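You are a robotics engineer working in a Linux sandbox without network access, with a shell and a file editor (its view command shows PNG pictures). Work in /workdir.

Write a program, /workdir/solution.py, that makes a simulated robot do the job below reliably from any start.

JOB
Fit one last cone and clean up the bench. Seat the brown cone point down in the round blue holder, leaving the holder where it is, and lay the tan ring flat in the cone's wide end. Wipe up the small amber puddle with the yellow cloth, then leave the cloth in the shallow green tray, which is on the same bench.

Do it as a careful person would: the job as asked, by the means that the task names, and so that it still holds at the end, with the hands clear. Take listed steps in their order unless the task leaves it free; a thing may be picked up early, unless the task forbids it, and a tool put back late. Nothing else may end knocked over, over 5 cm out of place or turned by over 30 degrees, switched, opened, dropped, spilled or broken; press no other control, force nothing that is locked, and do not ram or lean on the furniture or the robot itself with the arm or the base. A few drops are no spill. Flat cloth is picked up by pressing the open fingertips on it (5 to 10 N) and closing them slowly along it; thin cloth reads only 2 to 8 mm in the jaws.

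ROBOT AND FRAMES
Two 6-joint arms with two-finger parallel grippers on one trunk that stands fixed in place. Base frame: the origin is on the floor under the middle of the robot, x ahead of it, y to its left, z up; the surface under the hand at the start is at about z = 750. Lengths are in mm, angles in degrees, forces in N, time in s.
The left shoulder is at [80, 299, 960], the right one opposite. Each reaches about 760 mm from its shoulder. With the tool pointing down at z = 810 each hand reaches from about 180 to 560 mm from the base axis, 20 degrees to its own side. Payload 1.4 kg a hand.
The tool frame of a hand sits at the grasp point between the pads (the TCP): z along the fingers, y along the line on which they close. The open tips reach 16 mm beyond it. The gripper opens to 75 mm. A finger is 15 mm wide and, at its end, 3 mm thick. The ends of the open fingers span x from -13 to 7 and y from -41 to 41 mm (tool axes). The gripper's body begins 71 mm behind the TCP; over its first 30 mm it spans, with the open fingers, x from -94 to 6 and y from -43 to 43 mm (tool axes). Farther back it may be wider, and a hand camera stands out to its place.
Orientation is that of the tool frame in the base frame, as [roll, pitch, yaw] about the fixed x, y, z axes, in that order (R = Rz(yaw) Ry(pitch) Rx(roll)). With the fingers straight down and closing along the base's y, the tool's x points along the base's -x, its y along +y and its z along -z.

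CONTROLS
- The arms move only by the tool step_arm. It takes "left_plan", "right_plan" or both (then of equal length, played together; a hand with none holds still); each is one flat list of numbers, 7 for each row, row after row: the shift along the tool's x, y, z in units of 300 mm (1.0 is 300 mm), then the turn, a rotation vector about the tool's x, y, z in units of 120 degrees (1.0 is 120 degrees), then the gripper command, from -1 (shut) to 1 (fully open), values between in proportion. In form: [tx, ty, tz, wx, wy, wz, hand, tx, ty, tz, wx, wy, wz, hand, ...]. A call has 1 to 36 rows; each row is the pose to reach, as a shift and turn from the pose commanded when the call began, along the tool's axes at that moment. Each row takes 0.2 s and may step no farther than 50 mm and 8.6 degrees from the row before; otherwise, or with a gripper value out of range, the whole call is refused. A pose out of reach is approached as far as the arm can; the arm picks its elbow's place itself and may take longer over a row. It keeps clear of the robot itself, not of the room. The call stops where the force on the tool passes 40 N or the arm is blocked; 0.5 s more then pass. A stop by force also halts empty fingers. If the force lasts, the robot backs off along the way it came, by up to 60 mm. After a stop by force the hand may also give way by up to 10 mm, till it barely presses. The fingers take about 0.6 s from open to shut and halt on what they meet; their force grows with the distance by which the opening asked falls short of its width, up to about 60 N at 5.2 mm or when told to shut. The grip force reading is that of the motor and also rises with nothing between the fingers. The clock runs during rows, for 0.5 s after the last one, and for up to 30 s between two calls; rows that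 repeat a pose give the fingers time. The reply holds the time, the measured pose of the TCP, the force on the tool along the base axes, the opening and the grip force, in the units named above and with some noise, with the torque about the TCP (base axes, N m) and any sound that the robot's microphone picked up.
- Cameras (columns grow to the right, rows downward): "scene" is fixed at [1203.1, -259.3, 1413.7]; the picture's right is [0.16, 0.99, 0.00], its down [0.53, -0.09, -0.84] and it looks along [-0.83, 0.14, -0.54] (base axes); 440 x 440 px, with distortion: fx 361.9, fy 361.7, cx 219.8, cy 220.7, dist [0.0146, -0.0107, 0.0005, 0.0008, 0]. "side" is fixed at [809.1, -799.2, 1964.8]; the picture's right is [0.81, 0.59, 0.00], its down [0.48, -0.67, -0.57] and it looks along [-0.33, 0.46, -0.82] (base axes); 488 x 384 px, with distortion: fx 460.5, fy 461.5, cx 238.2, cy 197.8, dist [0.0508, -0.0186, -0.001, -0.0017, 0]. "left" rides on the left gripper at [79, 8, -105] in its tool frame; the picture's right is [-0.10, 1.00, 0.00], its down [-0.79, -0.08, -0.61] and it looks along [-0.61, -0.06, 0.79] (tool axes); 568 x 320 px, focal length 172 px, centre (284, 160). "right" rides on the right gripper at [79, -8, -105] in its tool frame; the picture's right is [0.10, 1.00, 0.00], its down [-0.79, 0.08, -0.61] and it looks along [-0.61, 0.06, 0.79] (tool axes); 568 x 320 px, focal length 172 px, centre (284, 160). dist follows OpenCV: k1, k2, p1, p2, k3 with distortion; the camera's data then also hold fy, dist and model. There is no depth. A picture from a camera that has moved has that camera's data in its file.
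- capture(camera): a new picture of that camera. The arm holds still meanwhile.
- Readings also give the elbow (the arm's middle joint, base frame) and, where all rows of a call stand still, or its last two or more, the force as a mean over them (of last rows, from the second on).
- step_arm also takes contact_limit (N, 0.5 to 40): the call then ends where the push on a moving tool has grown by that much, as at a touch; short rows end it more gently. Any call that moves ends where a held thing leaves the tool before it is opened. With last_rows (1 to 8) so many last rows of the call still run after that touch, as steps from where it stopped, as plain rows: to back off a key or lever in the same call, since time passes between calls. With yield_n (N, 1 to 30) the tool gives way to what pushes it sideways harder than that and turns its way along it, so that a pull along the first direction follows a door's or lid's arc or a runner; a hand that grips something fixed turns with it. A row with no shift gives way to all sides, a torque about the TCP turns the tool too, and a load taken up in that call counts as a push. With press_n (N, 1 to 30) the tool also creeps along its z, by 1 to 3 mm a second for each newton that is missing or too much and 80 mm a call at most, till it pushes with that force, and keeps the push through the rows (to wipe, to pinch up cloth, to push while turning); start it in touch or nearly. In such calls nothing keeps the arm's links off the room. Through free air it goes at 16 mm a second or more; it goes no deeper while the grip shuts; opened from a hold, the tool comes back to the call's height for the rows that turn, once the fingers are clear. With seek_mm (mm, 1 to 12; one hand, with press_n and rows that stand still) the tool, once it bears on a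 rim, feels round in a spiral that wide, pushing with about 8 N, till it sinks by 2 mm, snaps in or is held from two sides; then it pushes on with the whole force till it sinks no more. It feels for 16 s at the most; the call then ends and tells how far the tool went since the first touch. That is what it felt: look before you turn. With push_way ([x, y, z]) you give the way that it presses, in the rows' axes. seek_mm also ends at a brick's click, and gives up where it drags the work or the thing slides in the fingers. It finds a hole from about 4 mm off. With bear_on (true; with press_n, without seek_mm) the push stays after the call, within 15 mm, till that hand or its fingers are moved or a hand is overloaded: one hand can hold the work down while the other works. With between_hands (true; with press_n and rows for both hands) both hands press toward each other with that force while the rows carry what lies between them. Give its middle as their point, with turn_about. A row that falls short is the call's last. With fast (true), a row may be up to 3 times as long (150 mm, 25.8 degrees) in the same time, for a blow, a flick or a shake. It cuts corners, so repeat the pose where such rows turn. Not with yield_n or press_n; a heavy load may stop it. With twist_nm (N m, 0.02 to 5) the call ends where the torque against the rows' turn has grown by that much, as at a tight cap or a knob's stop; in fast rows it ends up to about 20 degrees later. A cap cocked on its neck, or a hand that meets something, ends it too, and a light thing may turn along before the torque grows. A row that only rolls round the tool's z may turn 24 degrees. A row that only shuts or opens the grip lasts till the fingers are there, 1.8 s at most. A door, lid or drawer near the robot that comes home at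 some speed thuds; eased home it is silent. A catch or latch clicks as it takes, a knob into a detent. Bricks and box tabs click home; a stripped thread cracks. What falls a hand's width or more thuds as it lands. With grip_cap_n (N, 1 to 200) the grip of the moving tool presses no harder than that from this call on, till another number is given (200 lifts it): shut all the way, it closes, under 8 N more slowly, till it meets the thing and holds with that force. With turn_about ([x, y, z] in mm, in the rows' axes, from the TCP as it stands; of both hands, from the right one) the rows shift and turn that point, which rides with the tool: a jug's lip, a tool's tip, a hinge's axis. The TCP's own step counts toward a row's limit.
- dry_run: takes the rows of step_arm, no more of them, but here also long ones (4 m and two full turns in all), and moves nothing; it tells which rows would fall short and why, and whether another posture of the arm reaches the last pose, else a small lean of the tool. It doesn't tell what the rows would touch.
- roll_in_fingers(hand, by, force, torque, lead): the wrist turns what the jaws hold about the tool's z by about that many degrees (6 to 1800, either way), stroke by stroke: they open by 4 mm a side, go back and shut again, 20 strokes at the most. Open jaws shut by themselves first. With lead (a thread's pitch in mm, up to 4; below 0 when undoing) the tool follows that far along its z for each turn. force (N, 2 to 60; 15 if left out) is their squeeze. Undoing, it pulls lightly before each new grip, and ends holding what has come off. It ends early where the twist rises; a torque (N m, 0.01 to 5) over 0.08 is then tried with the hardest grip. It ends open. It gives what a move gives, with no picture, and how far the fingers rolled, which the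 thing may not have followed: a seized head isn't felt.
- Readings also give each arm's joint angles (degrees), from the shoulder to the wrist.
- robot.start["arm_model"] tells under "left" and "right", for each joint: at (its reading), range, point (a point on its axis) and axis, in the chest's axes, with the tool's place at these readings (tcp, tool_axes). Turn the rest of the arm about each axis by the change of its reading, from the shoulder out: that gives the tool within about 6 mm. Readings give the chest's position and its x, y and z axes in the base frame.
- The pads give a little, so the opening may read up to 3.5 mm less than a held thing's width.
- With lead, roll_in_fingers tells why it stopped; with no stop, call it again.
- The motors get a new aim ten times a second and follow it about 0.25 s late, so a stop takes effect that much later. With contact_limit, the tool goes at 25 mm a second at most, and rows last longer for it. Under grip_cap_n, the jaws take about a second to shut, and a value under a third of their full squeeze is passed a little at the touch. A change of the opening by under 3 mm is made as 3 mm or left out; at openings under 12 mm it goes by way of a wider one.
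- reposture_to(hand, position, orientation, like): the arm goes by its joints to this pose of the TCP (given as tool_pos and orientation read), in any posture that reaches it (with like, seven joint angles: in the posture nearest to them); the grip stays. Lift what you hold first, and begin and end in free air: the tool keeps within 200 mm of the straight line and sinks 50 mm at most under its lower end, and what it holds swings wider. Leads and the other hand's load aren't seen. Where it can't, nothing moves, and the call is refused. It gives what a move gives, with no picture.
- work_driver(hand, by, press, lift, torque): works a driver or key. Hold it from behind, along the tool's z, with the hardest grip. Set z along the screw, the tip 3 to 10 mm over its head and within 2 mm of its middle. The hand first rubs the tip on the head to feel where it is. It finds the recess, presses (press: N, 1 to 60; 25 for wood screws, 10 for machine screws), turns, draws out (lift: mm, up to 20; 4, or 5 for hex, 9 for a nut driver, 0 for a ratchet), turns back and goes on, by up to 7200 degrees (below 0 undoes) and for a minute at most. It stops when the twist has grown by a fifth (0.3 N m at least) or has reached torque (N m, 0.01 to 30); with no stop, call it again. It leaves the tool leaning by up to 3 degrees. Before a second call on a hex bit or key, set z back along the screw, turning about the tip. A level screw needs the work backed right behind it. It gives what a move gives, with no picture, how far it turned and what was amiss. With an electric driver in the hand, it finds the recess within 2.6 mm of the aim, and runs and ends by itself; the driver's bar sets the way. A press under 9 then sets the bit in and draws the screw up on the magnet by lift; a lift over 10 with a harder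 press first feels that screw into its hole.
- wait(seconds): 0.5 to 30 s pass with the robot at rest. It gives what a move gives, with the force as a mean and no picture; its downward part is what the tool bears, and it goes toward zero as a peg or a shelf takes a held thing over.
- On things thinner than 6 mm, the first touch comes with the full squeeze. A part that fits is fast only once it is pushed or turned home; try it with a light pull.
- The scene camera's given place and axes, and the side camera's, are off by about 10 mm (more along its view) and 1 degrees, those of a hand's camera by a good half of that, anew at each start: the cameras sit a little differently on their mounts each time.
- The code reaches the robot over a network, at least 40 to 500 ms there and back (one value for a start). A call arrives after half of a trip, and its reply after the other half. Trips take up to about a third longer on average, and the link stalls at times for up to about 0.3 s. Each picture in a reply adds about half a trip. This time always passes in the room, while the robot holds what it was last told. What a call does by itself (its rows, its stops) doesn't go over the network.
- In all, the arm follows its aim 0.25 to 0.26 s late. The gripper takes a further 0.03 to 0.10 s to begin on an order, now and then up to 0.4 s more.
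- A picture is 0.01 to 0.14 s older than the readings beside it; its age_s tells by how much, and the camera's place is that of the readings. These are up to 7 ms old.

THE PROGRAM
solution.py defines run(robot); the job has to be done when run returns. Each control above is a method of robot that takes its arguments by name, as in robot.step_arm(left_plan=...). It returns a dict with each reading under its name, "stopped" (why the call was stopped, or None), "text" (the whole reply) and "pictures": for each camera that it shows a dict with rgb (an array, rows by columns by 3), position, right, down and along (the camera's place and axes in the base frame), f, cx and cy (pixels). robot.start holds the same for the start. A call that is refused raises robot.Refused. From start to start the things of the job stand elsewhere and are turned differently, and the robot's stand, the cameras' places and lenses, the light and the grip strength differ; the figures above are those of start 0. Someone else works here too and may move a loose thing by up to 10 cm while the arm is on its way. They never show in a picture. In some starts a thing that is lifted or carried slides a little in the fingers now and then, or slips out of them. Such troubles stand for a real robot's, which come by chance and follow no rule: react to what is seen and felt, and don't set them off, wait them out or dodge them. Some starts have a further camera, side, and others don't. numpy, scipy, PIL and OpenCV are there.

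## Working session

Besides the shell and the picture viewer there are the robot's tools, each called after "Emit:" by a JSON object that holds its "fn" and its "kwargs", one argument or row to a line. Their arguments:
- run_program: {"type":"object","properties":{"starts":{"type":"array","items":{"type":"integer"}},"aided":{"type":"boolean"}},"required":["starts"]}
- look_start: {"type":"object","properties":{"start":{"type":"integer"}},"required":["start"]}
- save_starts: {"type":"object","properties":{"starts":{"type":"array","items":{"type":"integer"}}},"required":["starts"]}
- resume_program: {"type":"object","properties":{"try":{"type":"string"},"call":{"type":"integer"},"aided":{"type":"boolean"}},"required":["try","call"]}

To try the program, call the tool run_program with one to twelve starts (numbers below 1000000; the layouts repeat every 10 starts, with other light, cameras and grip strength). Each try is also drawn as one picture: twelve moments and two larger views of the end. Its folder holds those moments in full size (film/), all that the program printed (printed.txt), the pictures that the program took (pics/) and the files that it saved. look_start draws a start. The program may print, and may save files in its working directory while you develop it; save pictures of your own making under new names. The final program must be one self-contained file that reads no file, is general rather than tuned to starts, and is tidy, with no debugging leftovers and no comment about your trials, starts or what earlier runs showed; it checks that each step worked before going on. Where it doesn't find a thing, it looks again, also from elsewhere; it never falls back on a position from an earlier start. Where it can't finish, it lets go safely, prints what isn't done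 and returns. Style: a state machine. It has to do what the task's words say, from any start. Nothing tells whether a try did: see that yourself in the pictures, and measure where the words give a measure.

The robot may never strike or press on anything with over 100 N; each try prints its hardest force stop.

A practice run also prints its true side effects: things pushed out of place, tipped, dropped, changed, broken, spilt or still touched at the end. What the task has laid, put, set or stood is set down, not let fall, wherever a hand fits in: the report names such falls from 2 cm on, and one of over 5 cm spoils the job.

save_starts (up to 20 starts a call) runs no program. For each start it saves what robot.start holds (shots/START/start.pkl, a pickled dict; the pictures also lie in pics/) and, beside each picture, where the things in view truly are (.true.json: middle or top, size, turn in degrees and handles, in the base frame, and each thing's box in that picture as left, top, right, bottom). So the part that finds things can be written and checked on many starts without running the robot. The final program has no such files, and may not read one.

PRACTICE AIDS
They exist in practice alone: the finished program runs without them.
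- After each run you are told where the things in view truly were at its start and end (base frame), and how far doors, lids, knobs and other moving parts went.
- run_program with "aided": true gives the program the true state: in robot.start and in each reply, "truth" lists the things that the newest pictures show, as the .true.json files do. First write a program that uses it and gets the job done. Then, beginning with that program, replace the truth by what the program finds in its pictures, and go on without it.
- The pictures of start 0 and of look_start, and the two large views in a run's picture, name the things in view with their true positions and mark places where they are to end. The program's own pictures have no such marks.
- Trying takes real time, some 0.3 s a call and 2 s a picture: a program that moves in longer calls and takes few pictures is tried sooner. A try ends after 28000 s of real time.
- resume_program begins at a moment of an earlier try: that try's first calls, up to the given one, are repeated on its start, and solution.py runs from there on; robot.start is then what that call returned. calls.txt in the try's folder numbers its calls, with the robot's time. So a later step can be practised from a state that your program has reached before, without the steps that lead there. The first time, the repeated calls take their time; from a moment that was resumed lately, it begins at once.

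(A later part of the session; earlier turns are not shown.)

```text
t=41.1 right pos [379.8   0.3 951. ] err [-0.2  0.3  1. ] [ 0.2  -0.09 -0.17] F [1.1 0.1 1. ] w 74.8 0.1 stop None 1.8s
t=43.0 right pos [499.9 -49.4 904.4] err [-0.1  0.6  4.4] [-0.1  -0.17 -0.1 ] F [-3.6 -1.1  0.5] w 74.8 0.2 stop None 1.7s
t=44.6 right pos [521.2 -76.2 837.2] err [1.2 3.8 7.2] [ 0.02 -0.65  0.55] F [0.3 0.6 2.4] w 74.8 0.1 stop None 1.6s
t=47.2 right pos [ 404.4 -286.7  944.2] err [-1.6  2.3 -5.8] [ 0.3  0.8 -0.1] F [ 0.1  0.3 -0.9] w 74.8 0.1 stop None 3.0s

start 3: the program ran to its end; ended at 49 s after 50 calls; force stops 0; side effects: none; picture: runs/003_start3/film.png
truly, at the start (base frame, mm): brown cone middle [260.0, 190.0, 799.0], turned -90.0 degrees; blue cone holder top [400.0, 290.0, 755.0], turned -90.0 degrees; tan ring middle [300.0, 379.0, 758.0], turned 39.0 degrees; yellow wiping cloth middle [558.0, 50.0, 751.0], its own corners [[453.0, 148.0, 751.0], [457.0, -49.0, 751.0], [656.0, -45.0, 751.0], [651.0, 152.0, 752.0]], 100% lying open; green packing tray middle [372.0, -301.0, 775.0], turned 29.0 degrees; cone holder middle [400.0, 290.0, 776.0], turned -90.0 degrees; glue bottle middle [520.0, 450.0, 804.0], turned -80.0 degrees; glue bottle cap middle [660.0, 455.0, 845.0], turned -100.0 degrees; bench scale tare button middle [614.0, -205.0, 769.0], slid to -0.0 (shut 0.0, open 2.0)
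truly, at the end (base frame, mm): brown cone middle [260.0, 190.0, 799.0], turned -90.0 degrees; blue cone holder top [400.0, 290.0, 755.0], turned -90.0 degrees; tan ring middle [300.0, 379.0, 758.0], turned 39.0 degrees; yellow wiping cloth middle [558.0, 50.0, 751.0], its own corners [[453.0, 148.0, 751.0], [457.0, -49.0, 751.0], [656.0, -45.0, 751.0], [651.0, 152.0, 752.0]], 100% lying open; green packing tray middle [372.0, -301.0, 775.0], turned 29.0 degrees; cone holder middle [400.0, 290.0, 776.0], turned -90.0 degrees; bench scale tare button middle [614.0, -205.0, 769.0], slid to -0.0 (shut 0.0, open 2.0); glue bottle middle [520.0, 450.0, 804.0], turned -80.0 degrees; bench scale middle [700.0, -150.0, 759.0], turned -90.0 degrees
truly, parts that move: bench scale tare button slides from 0 (shut) to 2 (open) mm: -0 at the start, -0 to -0 on the way, -0 at the end
.7 950.2] err [0.2  1.37 0.2 ] [ 0.2 -0.1  0.1] F [ 1.3 -0.2  0.1] w 75.0 0.0 stop None 1.5s
t=11.5 left pos [320.4 285.8 928.9] err [ 0.4  -0.53 -1.1 ] [ 0.08  0.42 -0.4 ] F [ 3.4 -0.4 -0.2] w 75.0 0.0 stop None 1.7s
t=14.6 left pos [320.7 286.9 928.4] err [ 0.7   0.57 -1.6 ] [0.09 0.3  0.7 ] F [ 3.2  0.5 -0.4] w 75.0 0.0 stop None 4.3s
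t=16.7 left pos [379.  285.6 928.3] err [-1.   -0.73 -1.7 ] [-0.19  0.5  -0.65] F [ 0.3 -0.2 -1.2] w 75.0 0.2 stop None 2.0s
t=18.6 left pos [261.5 221.8 909.2] err [ 1.5  1.8 -0.8] [ 0.6  0.1 -0. ] F [3.9 0.7 0.4] w 75.0 0.1 stop None 2.1s
t=20.7 left pos [258.8 159.6 910.1] err [-1.2 -0.4  0.1] [-0.4  0.  -0.1] F [-0.4  1.1  0.1] w 75.0 0.0 stop None 2.5s
t=22.4 left pos [260.4 189.4 888.5] err [ 0.4 -0.6 -1.5] [ 0.41 -0.01  0.1 ] F [ 2.8 -0.8  2.2] w 75.0 0.0 stop None 1.4s
t=23.6 left pos [288.6 191.1 891. ] err [-1.4  1.1  1. ] [ 0.19 -0.46  0.2 ] F [-4.4  1.1 -0.8] w 75.0 0.3 stop None 1.2s
t=25.7 left pos [419.1 290.  893. ] err [-0.9  0.   3. ] [ 0.17 -0.32  0.2 ] F [-4.2  0.3 -1. ] w 75.0 0.0 stop None 1.9s
t=27.4 left pos [379.9 290.  896.8] err [-0.1  0.  -3.2] [ 0.08  0.67 -0.5 ] F [ 4.7 -0.8  0.3] w 75.0 0.1 stop None 1.5s
t=29.1 left pos [299.  378.3 897.1] err [-1.  -0.7 -2.9] [-0.   0.7  0.1] F [4.5 1.  0.2] w 75.0 0.0 stop None 1.9s
t=30.5 left pos [310.4 397.6 851.6] err [ 0.4 -1.4  1.6] [ 0.3 -0.4  0.1] F [ 0.4 -0.3  1.1] w 75.0 0.0 stop None 1.4s
t=31.8 left pos [299.9 390.1 808. ] err [-0.1  1.1  3. ] [ 0.3 -0.4 -0.1] F [-0.3  0.6  1.6] w 75.0 0.0 stop None 1.2s
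t=33.7 left pos [297.8 388.7 945.9] err [-2.2 -0.3 -4.1] [-0.1  1.   0. ] F [-0.1 -0.9 -1.6] w 75.0 0.2 stop None 1.6s
t=35.2 left pos [250.1 398.3 997. ] err [ 0.1 -1.7 -3. ] [-0.1  0.9  0. ] F [ 1.2 -1.6 -1.7] w 75.0 0.0 stop None 1.3s
t=38.1 right pos [379.7  -0.8 953.4] err [-0.3 -0.8  3.4] [ 0.41 -0.05 -0.42] F [-5.  -3.9 -2.5] w 75.0 0.0 stop None 3.1s
t=40.3 right pos [380.1  -0.5 952.6] err [ 0.1 -0.5  2.6] [ 0.28 -0.03 -0.25] F [-3.2 -4.5 -1.7] w 0.0 36.5 stop None 1.8s
t=42.4 right pos [380.2   0.1 951.5] err [0.2 0.1 1.5] [ 0.34 -0.11 -0.25] F [2.  0.6 1.5] w 74.4 0.0 stop None 1.9s
t=44.3 right pos [499.7 -50.9 906.3] err [-0.3 -0.9  6.3] [ 0.1  -0.52 -0.3 ] F [0.1 0.5 2.3] w 74.4 0.1 stop None 1.8s
t=45.8 right pos [520.9 -77.2 837.2] err [0.9 2.8 7.2] [ 0.22 -0.67  0.55] F [0.  1.4 0.6] w 74.4 0.1 stop None 1.9s
t=48.7 right pos [ 372.2 -299.1  945.7] err [ 0.2  1.9 -4.3] [ 0.4  0.9 -0.1] F [1.1 0.2 0. ] w 74.4 0.0 stop None 3.0s

start 4: the program ran to its end; ended at 54 s after 50 calls; force stops 0; side effects: none; picture: runs/003_start4/film.png
truly, at the start (base frame, mm): brown cone middle [329.0, 122.0, 799.0], turned 6.0 degrees; blue cone holder top [450.0, 190.0, 755.0], turned -90.0 degrees; tan ring middle [335.0, 227.0, 758.0], turned -113.0 degrees; yellow wiping cloth middle [608.0, -50.0, 751.0], its own corners [[503.0, 48.0, 751.0], [507.0, -149.0, 751.0], [706.0, -145.0, 751.0], [701.0, 52.0, 752.0]], 100% lying open; green packing tray middle [385.0, -405.0, 775.0], turned 84.0 degrees; cone holder middle [450.0, 190.0, 776.0], turned -90.0 degrees; glue bottle middle [570.0, 350.0, 804.0], turned -80.0 degrees
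truly, at the end (base frame, mm): brown cone middle [329.0, 122.0, 799.0], turned 6.0 degrees; blue cone holder top [450.0, 190.0, 755.0], turned -90.0 degrees; tan ring middle [335.0, 227.0, 758.0], turned -113.0 degrees; yellow wiping cloth middle [608.0, -50.0, 751.0], its own corners [[503.0, 48.0, 751.0], [507.0, -149.0, 751.0], [706.0, -145.0, 751.0], [701.0, 52.0, 752.0]], 100% lying open; green packing tray middle [385.0, -405.0, 775.0], turned 84.0 degrees; bench scale tare button middle [664.0, -305.0, 769.0], slid to -0.0 (shut 0.0, open 2.0); cone holder middle [450.0, 190.0, 776.0], turned -90.0 degrees; glue bottle middle [570.0, 350.0, 804.0], turned -80.0 degrees; bench scale middle [750.0, -250.0, 759.0], turned -90.0 degrees
truly, parts that move: bench scale tare button slides from 0 (shut) to 2 (open) mm: -0 at the start, -0 to -0 on the way, -0 at the end
 err [-1.63 -1.07  0.8 ] [-0.1  0.1  0.1] F [-0.7 -0.5 -0.3] w 75.0 0.0 stop None 1.5s
t=12.2 left pos [371.2 178.6 927.9] err [-0.13 -1.07 -2.1 ] [ 0.13  0.34 -0.4 ] F [ 3.3 -1.4  1. ] w 75.0 0.0 stop None 2.7s
t=15.4 left pos [371.1 181.2 930.7] err [-0.23  1.53  0.7 ] [-0.03 -0.22  0.4 ] F [ 0.  -0.2  1. ] w 75.0 0.1 stop None 3.3s
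t=17.7 left pos [431.3 177.7 927.4] err [-0.03 -1.97 -2.6 ] [-0.19  0.5  -0.65] F [ 3.4 -2.5  0.6] w 75.0 0.2 stop None 2.1s
t=19.6 left pos [329.9 152.8 908. ] err [ 0.9  0.8 -2. ] [ 0.5  0.1 -0. ] F [ 4.3 -0.8 -0.3] w 75.0 0.0 stop None 1.7s
t=21.9 left pos [327.9  92.9 911.6] err [-1.1  0.9  1.6] [-0.3  0.1  0.1] F [-3.2  4.1 -1.4] w 75.0 0.1 stop None 2.0s
t=23.7 left pos [329.8 121.3 887.4] err [ 0.8 -0.7 -2.6] [ 0.49  0.28 -0.  ] F [ 3.2 -3.3  0.5] w 75.0 0.1 stop None 1.7s
t=25.0 left pos [358.5 121.6 891.2] err [-0.5 -0.4  1.2] [ 0.06 -0.53  0.1 ] F [-4.4  1.4  0.2] w 75.0 0.0 stop None 0.9s
t=27.1 left pos [467.9 188.4 893.1] err [-2.1 -1.6  3.1] [ 0.08 -0.21  0.  ] F [-11.1   2.5  -2.5] w 75.0 0.2 stop None 1.8s
t=29.0 left pos [429.4 189.1 896.6] err [-0.6 -0.9 -3.4] [ 0.15  0.48 -0.4 ] F [ 4.9 -0.8  0.4] w 75.0 0.1 stop None 1.9s
t=30.8 left pos [336.8 226.1 898.8] err [ 1.8 -0.9 -1.2] [0.1 0.2 0.3] F [ 2.3 -1.9  0.3] w 75.0 0.0 stop None 1.8s
t=32.3 left pos [347.2 246.3 854.2] err [ 2.2 -0.7  4.2] [ 0.1 -0.5  0.3] F [ 2.  -1.7  1.3] w 75.0 0.0 stop None 1.1s
t=33.8 left pos [338.8 239.3 808.3] err [3.8 2.3 3.3] [ 0.  -0.5  0.2] F [1.5 0.8 2.3] w 75.0 0.1 stop None 1.5s
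t=35.9 left pos [334.  238.7 946.1] err [-1.   1.7 -3.9] [0.3 0.8 0.2] F [-0.5  1.2 -1.1] w 75.0 0.0 stop None 1.8s
t=38.4 left pos [247.7 400.  996.2] err [-2.3  0.  -3.8] [0.1 0.9 0.1] F [-0.1 -0.1 -1.7] w 75.0 0.2 stop None 2.6s
t=41.4 right pos [378.3  -2.1 951.8] err [-1.7 -2.1  1.8] [ 0.28 -0.03 -0.55] F [-4.2 -5.2 -2.8] w 75.0 0.1 stop None 2.9s
t=43.7 right pos [380.5  -0.3 951. ] err [ 0.5 -0.3  1. ] [ 0.28 -0.03 -0.35] F [-1.5 -0.8 -1.8] w 0.0 40.7 stop None 2.2s
t=46.0 right pos [380.7   0.1 949.9] err [ 0.7  0.1 -0.1] [ 0.34 -0.11 -0.25] F [1.4 1.1 1. ] w 75.0 0.0 stop None 2.0s
t=48.1 right pos [499.9 -49.8 905.5] err [-0.1  0.2  5.5] [ 0.3  -0.52 -0.2 ] F [0.8 0.4 1.3] w 75.0 0.0 stop None 2.1s
t=49.7 right pos [521.5 -77.3 837.4] err [1.5 2.7 7.4] [ 0.26 -0.54  0.5 ] F [-0.6 -0.7  1.7] w 75.0 0.1 stop None 1.8s
t=53.4 right pos [ 383.9 -404.1  951. ] err [-1.1  0.9  1. ] [-0.  -0.3 -0.2] F [-6.9  2.1 -1.6] w 75.0 0.2 stop None 3.3s

start 5: the program ran to its end; ended at 69 s after 50 calls; force stops 0; side effects: none; picture: runs/003_start5/film.png
truly, at the start (base frame, mm): brown cone middle [379.0, 177.0, 799.0], turned -106.0 degrees; blue cone holder top [500.0, 190.0, 755.0], turned -90.0 degrees; tan ring middle [430.0, 336.0, 758.0], turned -58.0 degrees; yellow wiping cloth middle [658.0, -50.0, 751.0], its own corners [[553.0, 48.0, 751.0], [557.0, -149.0, 751.0], [756.0, -145.0, 751.0], [751.0, 52.0, 752.0]], 100% lying open; green packing tray middle [468.0, -343.0, 775.0], turned 11.0 degrees; cone holder middle [500.0, 190.0, 776.0], turned -90.0 degrees; glue bottle middle [620.0, 350.0, 804.0], turned -80.0 degrees
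truly, at the end (base frame, mm): brown cone middle [379.0, 177.0, 799.0], turned -106.0 degrees; blue cone holder top [500.0, 190.0, 755.0], turned -90.0 degrees; tan ring middle [430.0, 336.0, 758.0], turned -58.0 degrees; yellow wiping cloth middle [658.0, -50.0, 751.0], its own corners [[553.0, 48.0, 751.0], [557.0, -149.0, 751.0], [756.0, -145.0, 751.0], [751.0, 52.0, 752.0]], 100% lying open; green packing tray middle [468.0, -343.0, 775.0], turned 11.0 degrees; bench scale tare button middle [714.0, -305.0, 769.0], slid to -0.0 (shut 0.0, open 2.0); bench scale middle [800.0, -250.0, 759.0], turned -90.0 degrees; cone holder middle [500.0, 190.0, 776.0], turned -90.0 degrees; glue bottle middle [620.0, 350.0, 804.0], turned -80.0 degrees
truly, parts that move: bench scale tare button slides from 0 (shut) to 2 (open) mm: -0 at the start, -0 to -0 on the way, -0 at the end
 1.7 ] [ 0.1 -0.2  0. ] F [-5.4  0.6 -1.7] w 74.9 0.0 stop None 2.5s
t=16.0 left pos [436.8 234.4 927. ] err [ 0.47  0.07 -3.  ] [ 0.18  0.61 -0.6 ] F [ 5.4 -1.3  0.7] w 74.9 0.1 stop None 2.6s
t=19.9 left pos [436.4 235.5 926.9] err [ 0.07  1.17 -3.1 ] [0.06 0.44 0.3 ] F [ 3.6 -0.5  0.9] w 74.9 0.0 stop None 3.6s
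t=22.7 left pos [495.4 231.2 927.2] err [-0.93 -3.13 -2.8 ] [-0.39  0.6  -0.4 ] F [ 3.9 -1.  -0.1] w 74.9 0.1 stop None 3.2s
t=25.3 left pos [378.2 205.3 907.1] err [-0.8 -1.7 -2.9] [0.7 0.6 0.1] F [ 3.5 -0.8  1.6] w 74.9 0.1 stop None 2.1s
t=28.1 left pos [377.6 147.8 911.2] err [-1.4  0.8  1.2] [-0.5 -0.2  0.1] F [-4.9  3.6 -2. ] w 74.9 0.1 stop None 2.1s
t=30.6 left pos [378.5 177.  886.1] err [-0.5  0.  -3.9] [0.73 0.43 0.2 ] F [ 5.  -2.1  1.1] w 74.9 0.1 stop None 2.0s
t=32.4 left pos [407.5 177.5 892.5] err [-1.5  0.5  2.5] [ 0.38 -0.52  0.2 ] F [-6.5  1.  -1.1] w 74.9 0.1 stop None 1.3s
t=34.7 left pos [515.8 186.3 891.1] err [-4.2 -3.7  1.1] [-0.5  -2.96 -1.6 ] F [ 5.1 -1.6  0.2] w 74.9 0.1 stop None 1.8s
t=37.2 left pos [465.5 189.4 892.5] err [-14.5  -0.6  -7.5] [ 0.21  0.6  -1.5 ] F [ 7.  -1.7 -0.3] w 74.9 0.0 stop None 2.2s
t=40.0 left pos [419.7 336.  894.9] err [-10.3   0.   -5.1] [ 0.   0.5 -0.8] F [5.2 0.3 0.8] w 74.9 0.1 stop None 2.3s
t=42.0 left pos [432.3 355.1 852.9] err [-7.7 -0.9  2.9] [ 0.29 -0.9  -0.8 ] F [ 0.1 -0.7  1.3] w 74.9 0.1 stop None 2.3s
t=44.1 left pos [422.7 350.1 807.5] err [-7.3  4.1  2.5] [ 0.19 -0.8  -0.9 ] F [0.  0.8 1.4] w 74.9 0.1 stop None 1.9s
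t=46.7 left pos [418.8 348.  940.5] err [-11.2   2.   -9.5] [ 0.01  0.8  -1.  ] F [-0.7 -0.3 -2. ] w 74.9 0.0 stop None 2.4s
t=49.7 left pos [243.3 405.5 997.6] err [-6.7  5.5 -2.4] [ 0.5 -0.1 -0.9] F [2.8 0.  1. ] w 74.9 0.1 stop None 3.0s
t=53.4 right pos [375.9  -2.6 952.7] err [-4.1 -2.6  2.7] [-0.05  0.22 -0.47] F [-3.2 -4.2 -1.5] w 74.9 0.1 stop None 4.0s
t=56.2 right pos [377.5  -1.2 952.6] err [-2.5 -1.2  2.6] [ 0.15  0.12 -0.15] F [ 0.  -0.5  0.2] w 0.0 42.0 stop None 2.3s
t=59.2 right pos [377.4  -1.2 952.5] err [-2.6 -1.2  2.5] [ 0.07  0.06 -0.27] F [0.1 0.3 0.8] w 74.9 0.1 stop None 2.7s
t=61.9 right pos [500.4 -50.1 907.5] err [ 0.4 -0.1  7.5] [ 0.2  -0.35 -0.4 ] F [-3.3 -1.   1.2] w 74.9 0.1 stop None 2.5s
t=64.1 right pos [521.3 -81.6 837.1] err [ 1.3 -1.6  7.1] [ 0.29 -0.42  0.25] F [-0.1  0.8  1.9] w 74.9 0.1 stop None 2.0s
t=67.7 right pos [ 467.6 -342.2  953.3] err [-0.4  0.8  3.3] [ 0.1 -0.4 -0.1] F [-3.5  0.5 -0.4] w 74.9 0.1 stop None 3.2s

start 6: the program ran to its end; ended at 50 s after 50 calls; force stops 0; side effects: none; picture: runs/003_start6/film.png
truly, at the start (base frame, mm): brown cone middle [334.0, 109.0, 799.0], turned -73.0 degrees; blue cone holder top [450.0, 190.0, 755.0], turned -90.0 degrees; tan ring middle [392.0, 303.0, 758.0], turned 39.0 degrees; yellow wiping cloth middle [608.0, -50.0, 751.0], its own corners [[503.0, 48.0, 751.0], [507.0, -149.0, 751.0], [706.0, -145.0, 751.0], [701.0, 52.0, 752.0]], 100% lying open; green packing tray middle [383.0, -397.0, 775.0], turned 6.0 degrees; cone holder middle [450.0, 190.0, 776.0], turned -90.0 degrees; glue bottle middle [570.0, 350.0, 804.0], turned -80.0 degrees; glue bottle cap middle [710.0, 355.0, 845.0], turned -100.0 degrees
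truly, at the end (base frame, mm): brown cone middle [334.0, 109.0, 799.0], turned -73.0 degrees; blue cone holder top [450.0, 190.0, 755.0], turned -90.0 degrees; tan ring middle [392.0, 303.0, 758.0], turned 39.0 degrees; yellow wiping cloth middle [608.0, -50.0, 751.0], its own corners [[503.0, 48.0, 751.0], [507.0, -149.0, 751.0], [706.0, -145.0, 751.0], [701.0, 52.0, 752.0]], 100% lying open; green packing tray middle [383.0, -397.0, 775.0], turned 6.0 degrees; bench scale tare button middle [664.0, -305.0, 769.0], slid to -0.0 (shut 0.0, open 2.0); cone holder middle [450.0, 190.0, 776.0], turned -90.0 degrees; glue bottle middle [570.0, 350.0, 804.0], turned -80.0 degrees; bench scale middle [750.0, -250.0, 759.0], turned -90.0 degrees
truly, parts that move: bench scale tare button slides from 0 (shut) to 2 (open) mm: -0 at the start, -0 to -0 on the way, -0 at the end
.1] err [-2.   -0.77  1.1 ] [-0.  -0.2 -0.1] F [-3.3  0.5 -0.1] w 75.0 0.1 stop None 2.0s
t=10.9 left pos [391.8 199.8 926.9] err [-0.2  -0.87 -3.1 ] [ 0.21  0.75 -0.5 ] F [ 5.3 -0.4  0.5] w 75.0 0.1 stop None 1.8s
t=13.9 left pos [392.4 200.9 930.8] err [0.4  0.23 0.8 ] [-0.03 -0.22  0.6 ] F [ 3.  -0.4  0.7] w 75.0 0.0 stop None 2.7s
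t=16.0 left pos [451.3 198.4 926.3] err [-0.7  -2.27 -3.7 ] [-0.29  0.8  -0.68] F [ 3.6 -1.6 -0.2] w 75.0 0.0 stop None 1.8s
t=17.9 left pos [335.3 142.2 908. ] err [ 1.3  3.2 -2. ] [ 0.5  0.4 -0.1] F [ 5.3 -0.4  0.5] w 75.0 0.1 stop None 1.7s
t=20.0 left pos [333.6  80.9 911.8] err [-0.4  1.9  1.8] [-0.7  0.  -0.3] F [-4.5  3.4 -0.9] w 75.0 0.1 stop None 2.0s
t=21.6 left pos [334.  109.4 886.3] err [ 0.   0.4 -3.7] [0.66 0.14 0.3 ] F [ 3.8 -3.  -0.2] w 75.0 0.1 stop None 1.5s
t=22.7 left pos [362.7 109.5 892.1] err [-1.3  0.5  2.1] [ 0.14 -0.66  0.3 ] F [-4.6  2.9  0.2] w 75.0 0.1 stop None 0.9s
t=24.6 left pos [472.3 190.8 891.8] err [2.3 0.8 1.8] [ 0.05 -0.61  0.  ] F [-4.2  1.4 -1.6] w 75.0 0.1 stop None 2.0s
t=26.3 left pos [429.7 189.6 895.2] err [-0.3 -0.4 -4.8] [ 0.33  0.86 -0.7 ] F [ 5.7 -1.8  0.2] w 75.0 0.2 stop None 1.4s
t=28.1 left pos [390.3 304.7 896.9] err [-1.7  1.7 -3.1] [0.3 0.7 0.1] F [ 8.4  0.2 -0.6] w 75.0 0.0 stop None 1.7s
t=29.4 left pos [402.9 321.9 853.7] err [ 0.9 -1.1  3.7] [ 0.4 -0.5  0. ] F [ 0.2 -0.5  1.6] w 75.0 0.0 stop None 1.4s
t=30.6 left pos [394.4 313.5 808.6] err [2.4 0.5 3.6] [ 0.3 -0.5 -0.2] F [-0.3 -0.1  1.1] w 75.0 0.1 stop None 1.2s
t=32.5 left pos [390.7 314.1 943.7] err [-1.3  1.1 -6.3] [ 0.3  1.  -0.1] F [-2.8  0.2 -3.8] w 75.0 0.0 stop None 1.8s
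t=34.6 left pos [ 251.3  400.5 1000.3] err [1.3 0.5 0.3] [0.7 0.2 0.1] F [2.5 1.2 1.6] w 75.0 0.1 stop None 2.5s
t=37.6 right pos [379.7  -2.3 952.4] err [-0.3 -2.3  2.4] [ 0.15  0.12 -0.55] F [ 0.4 -0.4 -0.2] w 75.0 0.0 stop None 4.2s
t=39.9 right pos [379.9  -2.3 952.3] err [-0.1 -2.3  2.3] [ 0.15  0.12 -0.45] F [-2.4 -2.3 -0.1] w 0.0 44.3 stop None 2.2s
t=42.6 right pos [380.2  -2.8 952.4] err [ 0.2 -2.8  2.4] [ 0.15  0.12 -0.55] F [-0.1  0.2 -0.5] w 74.8 0.0 stop None 2.0s
t=44.5 right pos [499.6 -47.7 903.8] err [-0.4  2.3  3.8] [-0.03 -0.13 -0.25] F [-2.7 -1.1  0.8] w 74.8 0.2 stop None 2.0s
t=46.0 right pos [521.4 -79.  835.7] err [1.4 1.  5.7] [ 0.25 -0.54  0.3 ] F [-8.3 -3.4  0.6] w 74.8 0.1 stop None 1.4s
t=49.5 right pos [ 381.5 -396.   950.8] err [-1.5  1.   0.8] [ 0.3 -0.4 -0.2] F [-3.9  0.5 -1.4] w 74.8 0.1 stop None 5.1s

start 7: the program ran to its end; ended at 50 s after 50 calls; force stops 0; side effects: none; picture: runs/003_start7/film.png
truly, at the start (base frame, mm): brown cone middle [331.0, 116.0, 799.0], turned -161.0 degrees; blue cone holder top [450.0, 190.0, 755.0], turned -90.0 degrees; tan ring middle [355.0, 244.0, 758.0], turned 157.0 degrees; yellow wiping cloth middle [608.0, -50.0, 751.0], its own corners [[503.0, 48.0, 751.0], [507.0, -149.0, 751.0], [706.0, -145.0, 751.0], [701.0, 52.0, 752.0]], 100% lying open; green packing tray middle [389.0, -353.0, 775.0], turned 36.0 degrees; cone holder middle [450.0, 190.0, 776.0], turned -90.0 degrees; glue bottle middle [570.0, 350.0, 804.0], turned -80.0 degrees
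truly, at the end (base frame, mm): brown cone middle [331.0, 116.0, 799.0], turned -161.0 degrees; blue cone holder top [450.0, 190.0, 755.0], turned -90.0 degrees; tan ring middle [355.0, 244.0, 758.0], turned 157.0 degrees; yellow wiping cloth middle [608.0, -50.0, 751.0], its own corners [[503.0, 48.0, 751.0], [507.0, -149.0, 751.0], [706.0, -145.0, 751.0], [701.0, 52.0, 752.0]], 100% lying open; green packing tray middle [389.0, -353.0, 775.0], turned 36.0 degrees; bench scale tare button middle [664.0, -305.0, 769.0], slid to -0.0 (shut 0.0, open 2.0); cone holder middle [450.0, 190.0, 776.0], turned -90.0 degrees; glue bottle middle [570.0, 350.0, 804.0], turned -80.0 degrees; bench scale middle [750.0, -250.0, 759.0], turned -90.0 degrees
truly, parts that move: bench scale tare button slides from 0 (shut) to 2 (open) mm: -0 at the start, -0 to -0 on the way, -0 at the end
.3 951.9] err [-1.17 -0.03  1.9 ] [ 0.2 -0.1  0.2] F [-1.1  0.5 -0.8] w 75.0 0.1 stop None 2.0s
t=11.6 left pos [378.  182.7 927.5] err [-0.67 -0.63 -2.5 ] [ 0.21  0.75 -0.6 ] F [ 4.  -1.5  0.7] w 75.0 0.1 stop None 1.7s
t=14.7 left pos [379.2 184.3 930.9] err [0.53 0.97 0.9 ] [-0.11 -0.16  0.7 ] F [-0.1  0.1 -0.1] w 75.0 0.1 stop None 3.1s
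t=16.9 left pos [438.1 181.4 926.4] err [-0.57 -1.93 -3.6 ] [ 0.   0.7 -0.4] F [ 4.3 -1.6  0.6] w 75.0 0.0 stop None 2.3s
t=18.6 left pos [332.4 147.1 908.7] err [ 1.4  1.1 -1.3] [ 0.7  0.3 -0.2] F [ 3.9  0.7 -0.2] w 75.0 0.1 stop None 1.6s
t=20.8 left pos [330.   86.4 911.5] err [-1.   0.4  1.5] [-0.6 -0.3 -0.2] F [-4.7  4.9 -1.3] w 75.0 0.1 stop None 2.2s
t=22.5 left pos [331.1 115.6 887.4] err [ 0.1 -0.4 -2.6] [0.66 0.55 0.3 ] F [ 2.9 -2.7 -0.5] w 75.0 0.2 stop None 1.9s
t=23.6 left pos [359.2 116.3 891.8] err [-1.8  0.3  1.8] [ 0.21 -0.37  0.2 ] F [-5.3  2.7 -2. ] w 75.0 0.1 stop None 1.5s
t=25.6 left pos [469.7 190.1 891.8] err [-0.3  0.1  1.8] [-0.06 -0.7   0.1 ] F [-6.7  1.2 -1.9] w 75.0 0.1 stop None 2.2s
t=27.3 left pos [430.1 189.6 895.6] err [ 0.1 -0.4 -4.4] [ 0.23  0.83 -0.5 ] F [ 4.9 -1.2  0.8] w 75.0 0.2 stop None 1.9s
t=29.1 left pos [355.4 243.  898.3] err [ 0.4 -1.  -1.7] [0.3 0.8 0.1] F [ 4.4 -1.6  1. ] w 75.0 0.0 stop None 1.6s
t=30.4 left pos [367.2 263.1 854.2] err [ 2.2 -0.9  4.2] [ 0.1 -0.4  0.1] F [ 0.8 -1.5  1.3] w 75.0 0.1 stop None 1.5s
t=31.7 left pos [358.5 255.4 809. ] err [3.5 1.4 4. ] [ 0.1 -0.4  0. ] F [-1.2  0.3  2.3] w 75.0 0.0 stop None 1.6s
t=33.7 left pos [353.2 256.  944.7] err [-1.8  2.  -5.3] [0.3 0.8 0.1] F [-0.9  1.7 -3.4] w 75.0 0.1 stop None 2.6s
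t=36.0 left pos [250.9 402.  998.9] err [ 0.9  2.  -1.1] [0.4 0.2 0.1] F [ 2.7 -0.5  0.9] w 75.0 0.1 stop None 2.3s
t=38.9 right pos [379.6   0.2 952.5] err [-0.4  0.2  2.5] [ 0.47 -0.26 -0.55] F [ 0.5 -0.5  0.8] w 75.0 0.0 stop None 2.6s
t=41.1 right pos [379.8   0.3 952.1] err [-0.2  0.3  2.1] [ 0.34 -0.11 -0.45] F [-4.2 -3.9 -1.3] w 0.0 44.6 stop None 1.8s
t=43.4 right pos [380.1   0.7 952.3] err [0.1 0.7 2.3] [ 0.27 -0.17 -0.37] F [-4.5 -4.  -1.6] w 75.0 0.0 stop None 2.4s
t=45.4 right pos [500.7 -49.  907.5] err [0.7 1.  7.5] [ 0.15 -0.61 -0.2 ] F [-1.7 -0.9  1.5] w 75.0 0.1 stop None 1.8s
t=46.9 right pos [521.1 -77.7 838.1] err [1.1 2.3 8.1] [ 0.38 -0.6   0.55] F [-2.   0.   1.9] w 75.0 0.0 stop None 1.7s
t=50.0 right pos [ 388.1 -351.2  946.5] err [-0.9  1.8 -3.5] [ 0.5  0.5 -0.2] F [-4.7  1.1 -4.4] w 75.0 0.0 stop None 3.2s

start 8: the program ran to its end; ended at 53 s after 50 calls; force stops 0; side effects: none; picture: runs/003_start8/film.png
truly, at the start (base frame, mm): brown cone middle [360.0, 190.0, 799.0], turned -90.0 degrees; blue cone holder top [500.0, 290.0, 755.0], turned -90.0 degrees; tan ring middle [413.0, 417.0, 758.0], turned 49.0 degrees; yellow wiping cloth middle [658.0, 50.0, 751.0], its own corners [[553.0, 148.0, 751.0], [557.0, -49.0, 751.0], [756.0, -45.0, 751.0], [751.0, 152.0, 752.0]], 100% lying open; green packing tray middle [433.0, -268.0, 775.0], turned 120.0 degrees; cone holder middle [500.0, 290.0, 776.0], turned -90.0 degrees; glue bottle middle [620.0, 450.0, 804.0], turned -80.0 degrees
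truly, at the end (base frame, mm): brown cone middle [360.0, 190.0, 799.0], turned -90.0 degrees; blue cone holder top [500.0, 290.0, 755.0], turned -90.0 degrees; tan ring middle [413.0, 417.0, 758.0], turned 49.0 degrees; yellow wiping cloth middle [658.0, 50.0, 751.0], its own corners [[553.0, 148.0, 751.0], [557.0, -49.0, 751.0], [756.0, -45.0, 751.0], [751.0, 152.0, 752.0]], 100% lying open; green packing tray middle [433.0, -268.0, 775.0], turned 120.0 degrees; bench scale tare button middle [714.0, -205.0, 769.0], slid to -0.0 (shut 0.0, open 2.0); cone holder middle [500.0, 290.0, 776.0], turned -90.0 degrees; bench scale middle [800.0, -150.0, 759.0], turned -90.0 degrees; glue bottle middle [620.0, 450.0, 804.0], turned -80.0 degrees
truly, parts that move: bench scale tare button slides from 0 (shut) to 2 (open) mm: -0 at the start, -0 to -0 on the way, -0 at the end
 err [-1.93  0.    2.8 ] [ 0.  -0.5  0.1] F [-4.7 -1.3 -1.5] w 74.9 0.0 stop None 2.3s
t=12.6 left pos [425.  298.4 928.3] err [ 0.67 -0.6  -1.7 ] [ 0.02  0.5  -0.8 ] F [ 3.9 -0.2  1.5] w 74.9 0.0 stop None 2.5s
t=15.8 left pos [424.9 300.4 926.1] err [ 0.57  1.4  -3.9 ] [-0.04  0.64  0.7 ] F [ 5.7 -0.2  0.1] w 74.9 0.0 stop None 4.1s
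t=18.0 left pos [481.7 295.9 928.7] err [-2.63 -3.1  -1.3 ] [-0.29  0.8  -0.68] F [-1.  -0.5 -1.2] w 74.9 0.0 stop None 2.7s
t=20.1 left pos [361.2 220.5 908.9] err [ 1.2  0.5 -1.1] [0.3 0.4 0.1] F [4.2 0.3 0.4] w 74.9 0.1 stop None 2.5s
t=22.3 left pos [359.7 159.6 912.6] err [-0.3 -0.4  2.6] [-0.5 -0.2  0.1] F [-3.4  3.   0.9] w 74.9 0.1 stop None 2.6s
t=24.1 left pos [360.3 189.9 888.1] err [ 0.3 -0.1 -1.9] [0.57 0.57 0.2 ] F [ 3.8 -2.5  0.4] w 74.9 0.1 stop None 1.9s
t=25.4 left pos [388.5 191.5 893.8] err [-1.5  1.5  3.8] [ 0.16 -0.56  0.2 ] F [-5.4  1.3 -0.6] w 74.9 0.0 stop None 1.7s
t=27.6 left pos [518.5 289.9 894. ] err [-1.5 -0.1  4. ] [ 0.03 -0.81  0.3 ] F [-10.1  -0.8  -2.6] w 74.9 0.1 stop None 2.1s
t=29.5 left pos [480.  289.2 895.2] err [ 0.  -0.8 -4.8] [-0.12  0.91 -0.6 ] F [ 4.3 -1.1  0.4] w 74.9 0.0 stop None 1.8s
t=31.5 left pos [412.3 417.9 894.2] err [-0.7  0.9 -5.8] [-0.1  0.6  0. ] F [-1.5 -0.1 -0.4] w 74.9 0.1 stop None 2.2s
t=32.9 left pos [423.4 435.3 854.1] err [ 0.4 -1.7  4.1] [ 0.4 -0.5 -0.1] F [ 0.1 -1.   1.2] w 74.9 0.0 stop None 1.4s
t=34.4 left pos [412.9 430.1 809.9] err [-0.1  3.1  4.9] [ 0.3 -0.6 -0.2] F [0.  0.5 1.5] w 74.9 0.0 stop None 1.2s
t=36.4 left pos [410.  428.7 941.7] err [-3.   1.7 -8.3] [-0.2  1.2 -0.1] F [ 0.5 -0.5 -2. ] w 74.9 0.1 stop None 2.1s
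t=38.6 left pos [251.1 402.4 999.5] err [ 1.1  2.4 -0.5] [ 0.3 -0.  -0.1] F [2.5 1.1 0.8] w 74.9 0.0 stop None 2.7s
t=41.6 right pos [379.8  -3.3 950.9] err [-0.2 -3.3  0.9] [ 0.22  0.19 -0.42] F [-3.9 -4.7 -1.9] w 74.9 0.1 stop None 3.0s
t=43.9 right pos [382.3  -1.5 951.3] err [ 2.3 -1.5  1.3] [ 0.4  -0.18 -0.35] F [-1.8 -1.   1. ] w 0.0 39.3 stop None 2.9s
t=46.1 right pos [381.9  -1.9 951.1] err [ 1.9 -1.9  1.1] [ 0.13 -0.15 -0.2 ] F [-3.4 -2.8 -1.4] w 74.9 0.2 stop None 2.7s
t=48.1 right pos [501.  -50.2 906.4] err [ 1.  -0.2  6.4] [-0.02 -0.48 -0.15] F [0.  0.4 0.8] w 74.9 0.1 stop None 2.2s
t=49.8 right pos [522.4 -78.3 837.4] err [2.4 1.7 7.4] [ 0.02 -0.65  0.45] F [ 0.5 -0.3  2.7] w 74.9 0.1 stop None 1.6s
t=52.4 right pos [ 432.1 -267.   949.2] err [-0.9  1.  -0.8] [0.4 0.3 0.1] F [-2.5  1.  -1.4] w 74.9 0.0 stop None 2.6s

start 9: the program ran to its end; ended at 59 s after 50 calls; force stops 0; side effects: none; picture: runs/003_start9/film.png
truly, at the start (base frame, mm): brown cone middle [340.0, 226.0, 799.0], turned -119.0 degrees; blue cone holder top [450.0, 290.0, 755.0], turned -90.0 degrees; tan ring middle [328.0, 368.0, 758.0], turned 137.0 degrees; yellow wiping cloth middle [608.0, 50.0, 751.0], its own corners [[503.0, 148.0, 751.0], [507.0, -49.0, 751.0], [706.0, -45.0, 751.0], [701.0, 152.0, 752.0]], 100% lying open; green packing tray middle [445.0, -311.0, 775.0], turned -151.0 degrees; cone holder middle [450.0, 290.0, 776.0], turned -90.0 degrees
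truly, at the end (base frame, mm): brown cone middle [340.0, 226.0, 799.0], turned -119.0 degrees; blue cone holder top [450.0, 290.0, 755.0], turned -90.0 degrees; tan ring middle [328.0, 368.0, 758.0], turned 137.0 degrees; yellow wiping cloth middle [608.0, 50.0, 751.0], its own corners [[503.0, 148.0, 751.0], [507.0, -49.0, 751.0], [706.0, -45.0, 751.0], [701.0, 152.0, 752.0]], 100% lying open; green packing tray middle [445.0, -311.0, 775.0], turned -151.0 degrees; bench scale tare button middle [664.0, -205.0, 769.0], slid to -0.0 (shut 0.0, open 2.0); cone holder middle [450.0, 290.0, 776.0], turned -90.0 degrees; glue bottle middle [570.0, 450.0, 804.0], turned -80.0 degrees; bench scale middle [750.0, -150.0, 759.0], turned -90.0 degrees
truly, parts that move: bench scale tare button slides from 0 (shut) to 2 (open) mm: -0 at the start, -0 to -0 on the way, -0 at the end
eft pos [370.3 293.3 950. ] err [-2.37 -1.37  0.  ] [0.  0.2 0. ] F [-3.3 -0.7 -1.6] w 75.0 0.1 stop None 1.7s
t=13.4 left pos [373.6 293.1 929.1] err [ 0.93 -1.57 -0.9 ] [ 0.02  0.5  -0.8 ] F [ 3.6 -0.4  0.8] w 75.0 0.0 stop None 2.1s
t=16.9 left pos [374.4 295.6 927.3] err [ 1.73  0.93 -2.7 ] [-0.08  0.42  0.5 ] F [ 4.3 -0.5  0.1] w 75.0 0.0 stop None 3.1s
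t=19.4 left pos [430.2 293.6 928.4] err [-2.47 -1.07 -1.6 ] [ 0.   0.9 -0.3] F [-1.2 -0.3 -0.6] w 75.0 0.1 stop None 2.4s
t=21.4 left pos [342.  257.5 906.8] err [ 2.   1.5 -3.2] [ 0.2  0.2 -0. ] F [ 1.1 -1.7  0. ] w 75.0 0.0 stop None 1.8s
t=23.8 left pos [340.1 196.4 910.5] err [0.1 0.4 0.5] [-0.6  0.  -0.2] F [-3.7  2.3 -0.8] w 75.0 0.0 stop None 2.2s
t=25.8 left pos [339.5 225.  888.8] err [-0.5 -1.  -1.2] [0.44 0.5  0.3 ] F [ 7.1 -3.3  0.2] w 75.0 0.1 stop None 1.9s
t=27.3 left pos [369.  224.8 891.1] err [-1.  -1.2  1.1] [ 0.28 -0.49  0.3 ] F [-4.9  0.9 -0.3] w 75.0 0.1 stop None 1.6s
t=29.4 left pos [470.7 290.1 892.9] err [0.7 0.1 2.9] [ 0.25 -0.62  0.  ] F [-8.3 -0.2 -1.1] w 75.0 0.0 stop None 1.9s
t=31.3 left pos [430.3 289.3 895.6] err [ 0.3 -0.7 -4.4] [ 0.02  0.54 -0.7 ] F [5.3 0.5 0.8] w 75.0 0.0 stop None 1.9s
t=33.5 left pos [328.3 367.  897.8] err [ 0.3 -1.  -2.2] [0.1 0.4 0.1] F [ 3.8 -0.5  0.1] w 75.0 0.1 stop None 1.9s
t=35.2 left pos [340.1 388.4 853.1] err [2.1 0.4 3.1] [ 0.3 -0.5  0.2] F [1.3 0.5 2.5] w 75.0 0.0 stop None 2.0s
t=36.9 left pos [329.9 379.8 809.1] err [1.9 1.8 4.1] [ 0.3 -0.5  0. ] F [-0.6  0.   1.4] w 75.0 0.1 stop None 1.7s
t=39.1 left pos [327.4 379.  945.6] err [-0.6  1.  -4.4] [-0.   0.8  0.1] F [-0.4 -0.7 -2.1] w 75.0 0.0 stop None 1.9s
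t=41.1 left pos [253.8 401.1 999.4] err [ 3.8  1.1 -0.6] [0.3 0.  0.2] F [2.9 0.3 1.9] w 75.0 0.1 stop None 2.0s
t=44.4 right pos [377.9  -0.6 952.1] err [-2.1 -0.6  2.1] [ 0.35  0.03 -0.52] F [-2.2 -2.  -1.1] w 75.0 0.0 stop None 3.4s
t=47.0 right pos [378.3  -0.5 951.7] err [-1.7 -0.5  1.7] [ 0.21  0.05 -0.35] F [-3.4 -2.3 -1.7] w 0.0 39.5 stop None 2.2s
t=50.4 right pos [378.7  -0.8 952. ] err [-1.3 -0.8  2. ] [ 0.28 -0.03 -0.45] F [0.5 0.3 0.1] w 75.0 0.1 stop None 3.1s
t=52.7 right pos [499.  -49.5 904.8] err [-1.   0.5  4.8] [ 0.05 -0.43 -0.2 ] F [-2.4 -2.   1. ] w 75.0 0.0 stop None 2.1s
t=54.7 right pos [520.5 -76.7 835.3] err [0.5 3.3 5.3] [ 0.14 -0.49  0.45] F [0.3 1.  1. ] w 75.0 0.0 stop None 2.0s
t=58.0 right pos [ 445.3 -309.   953.5] err [0.3 2.  3.5] [ 0.2 -0.5 -0.3] F [-6.3  0.5 -1.2] w 75.0 0.0 stop None 2.9s
```

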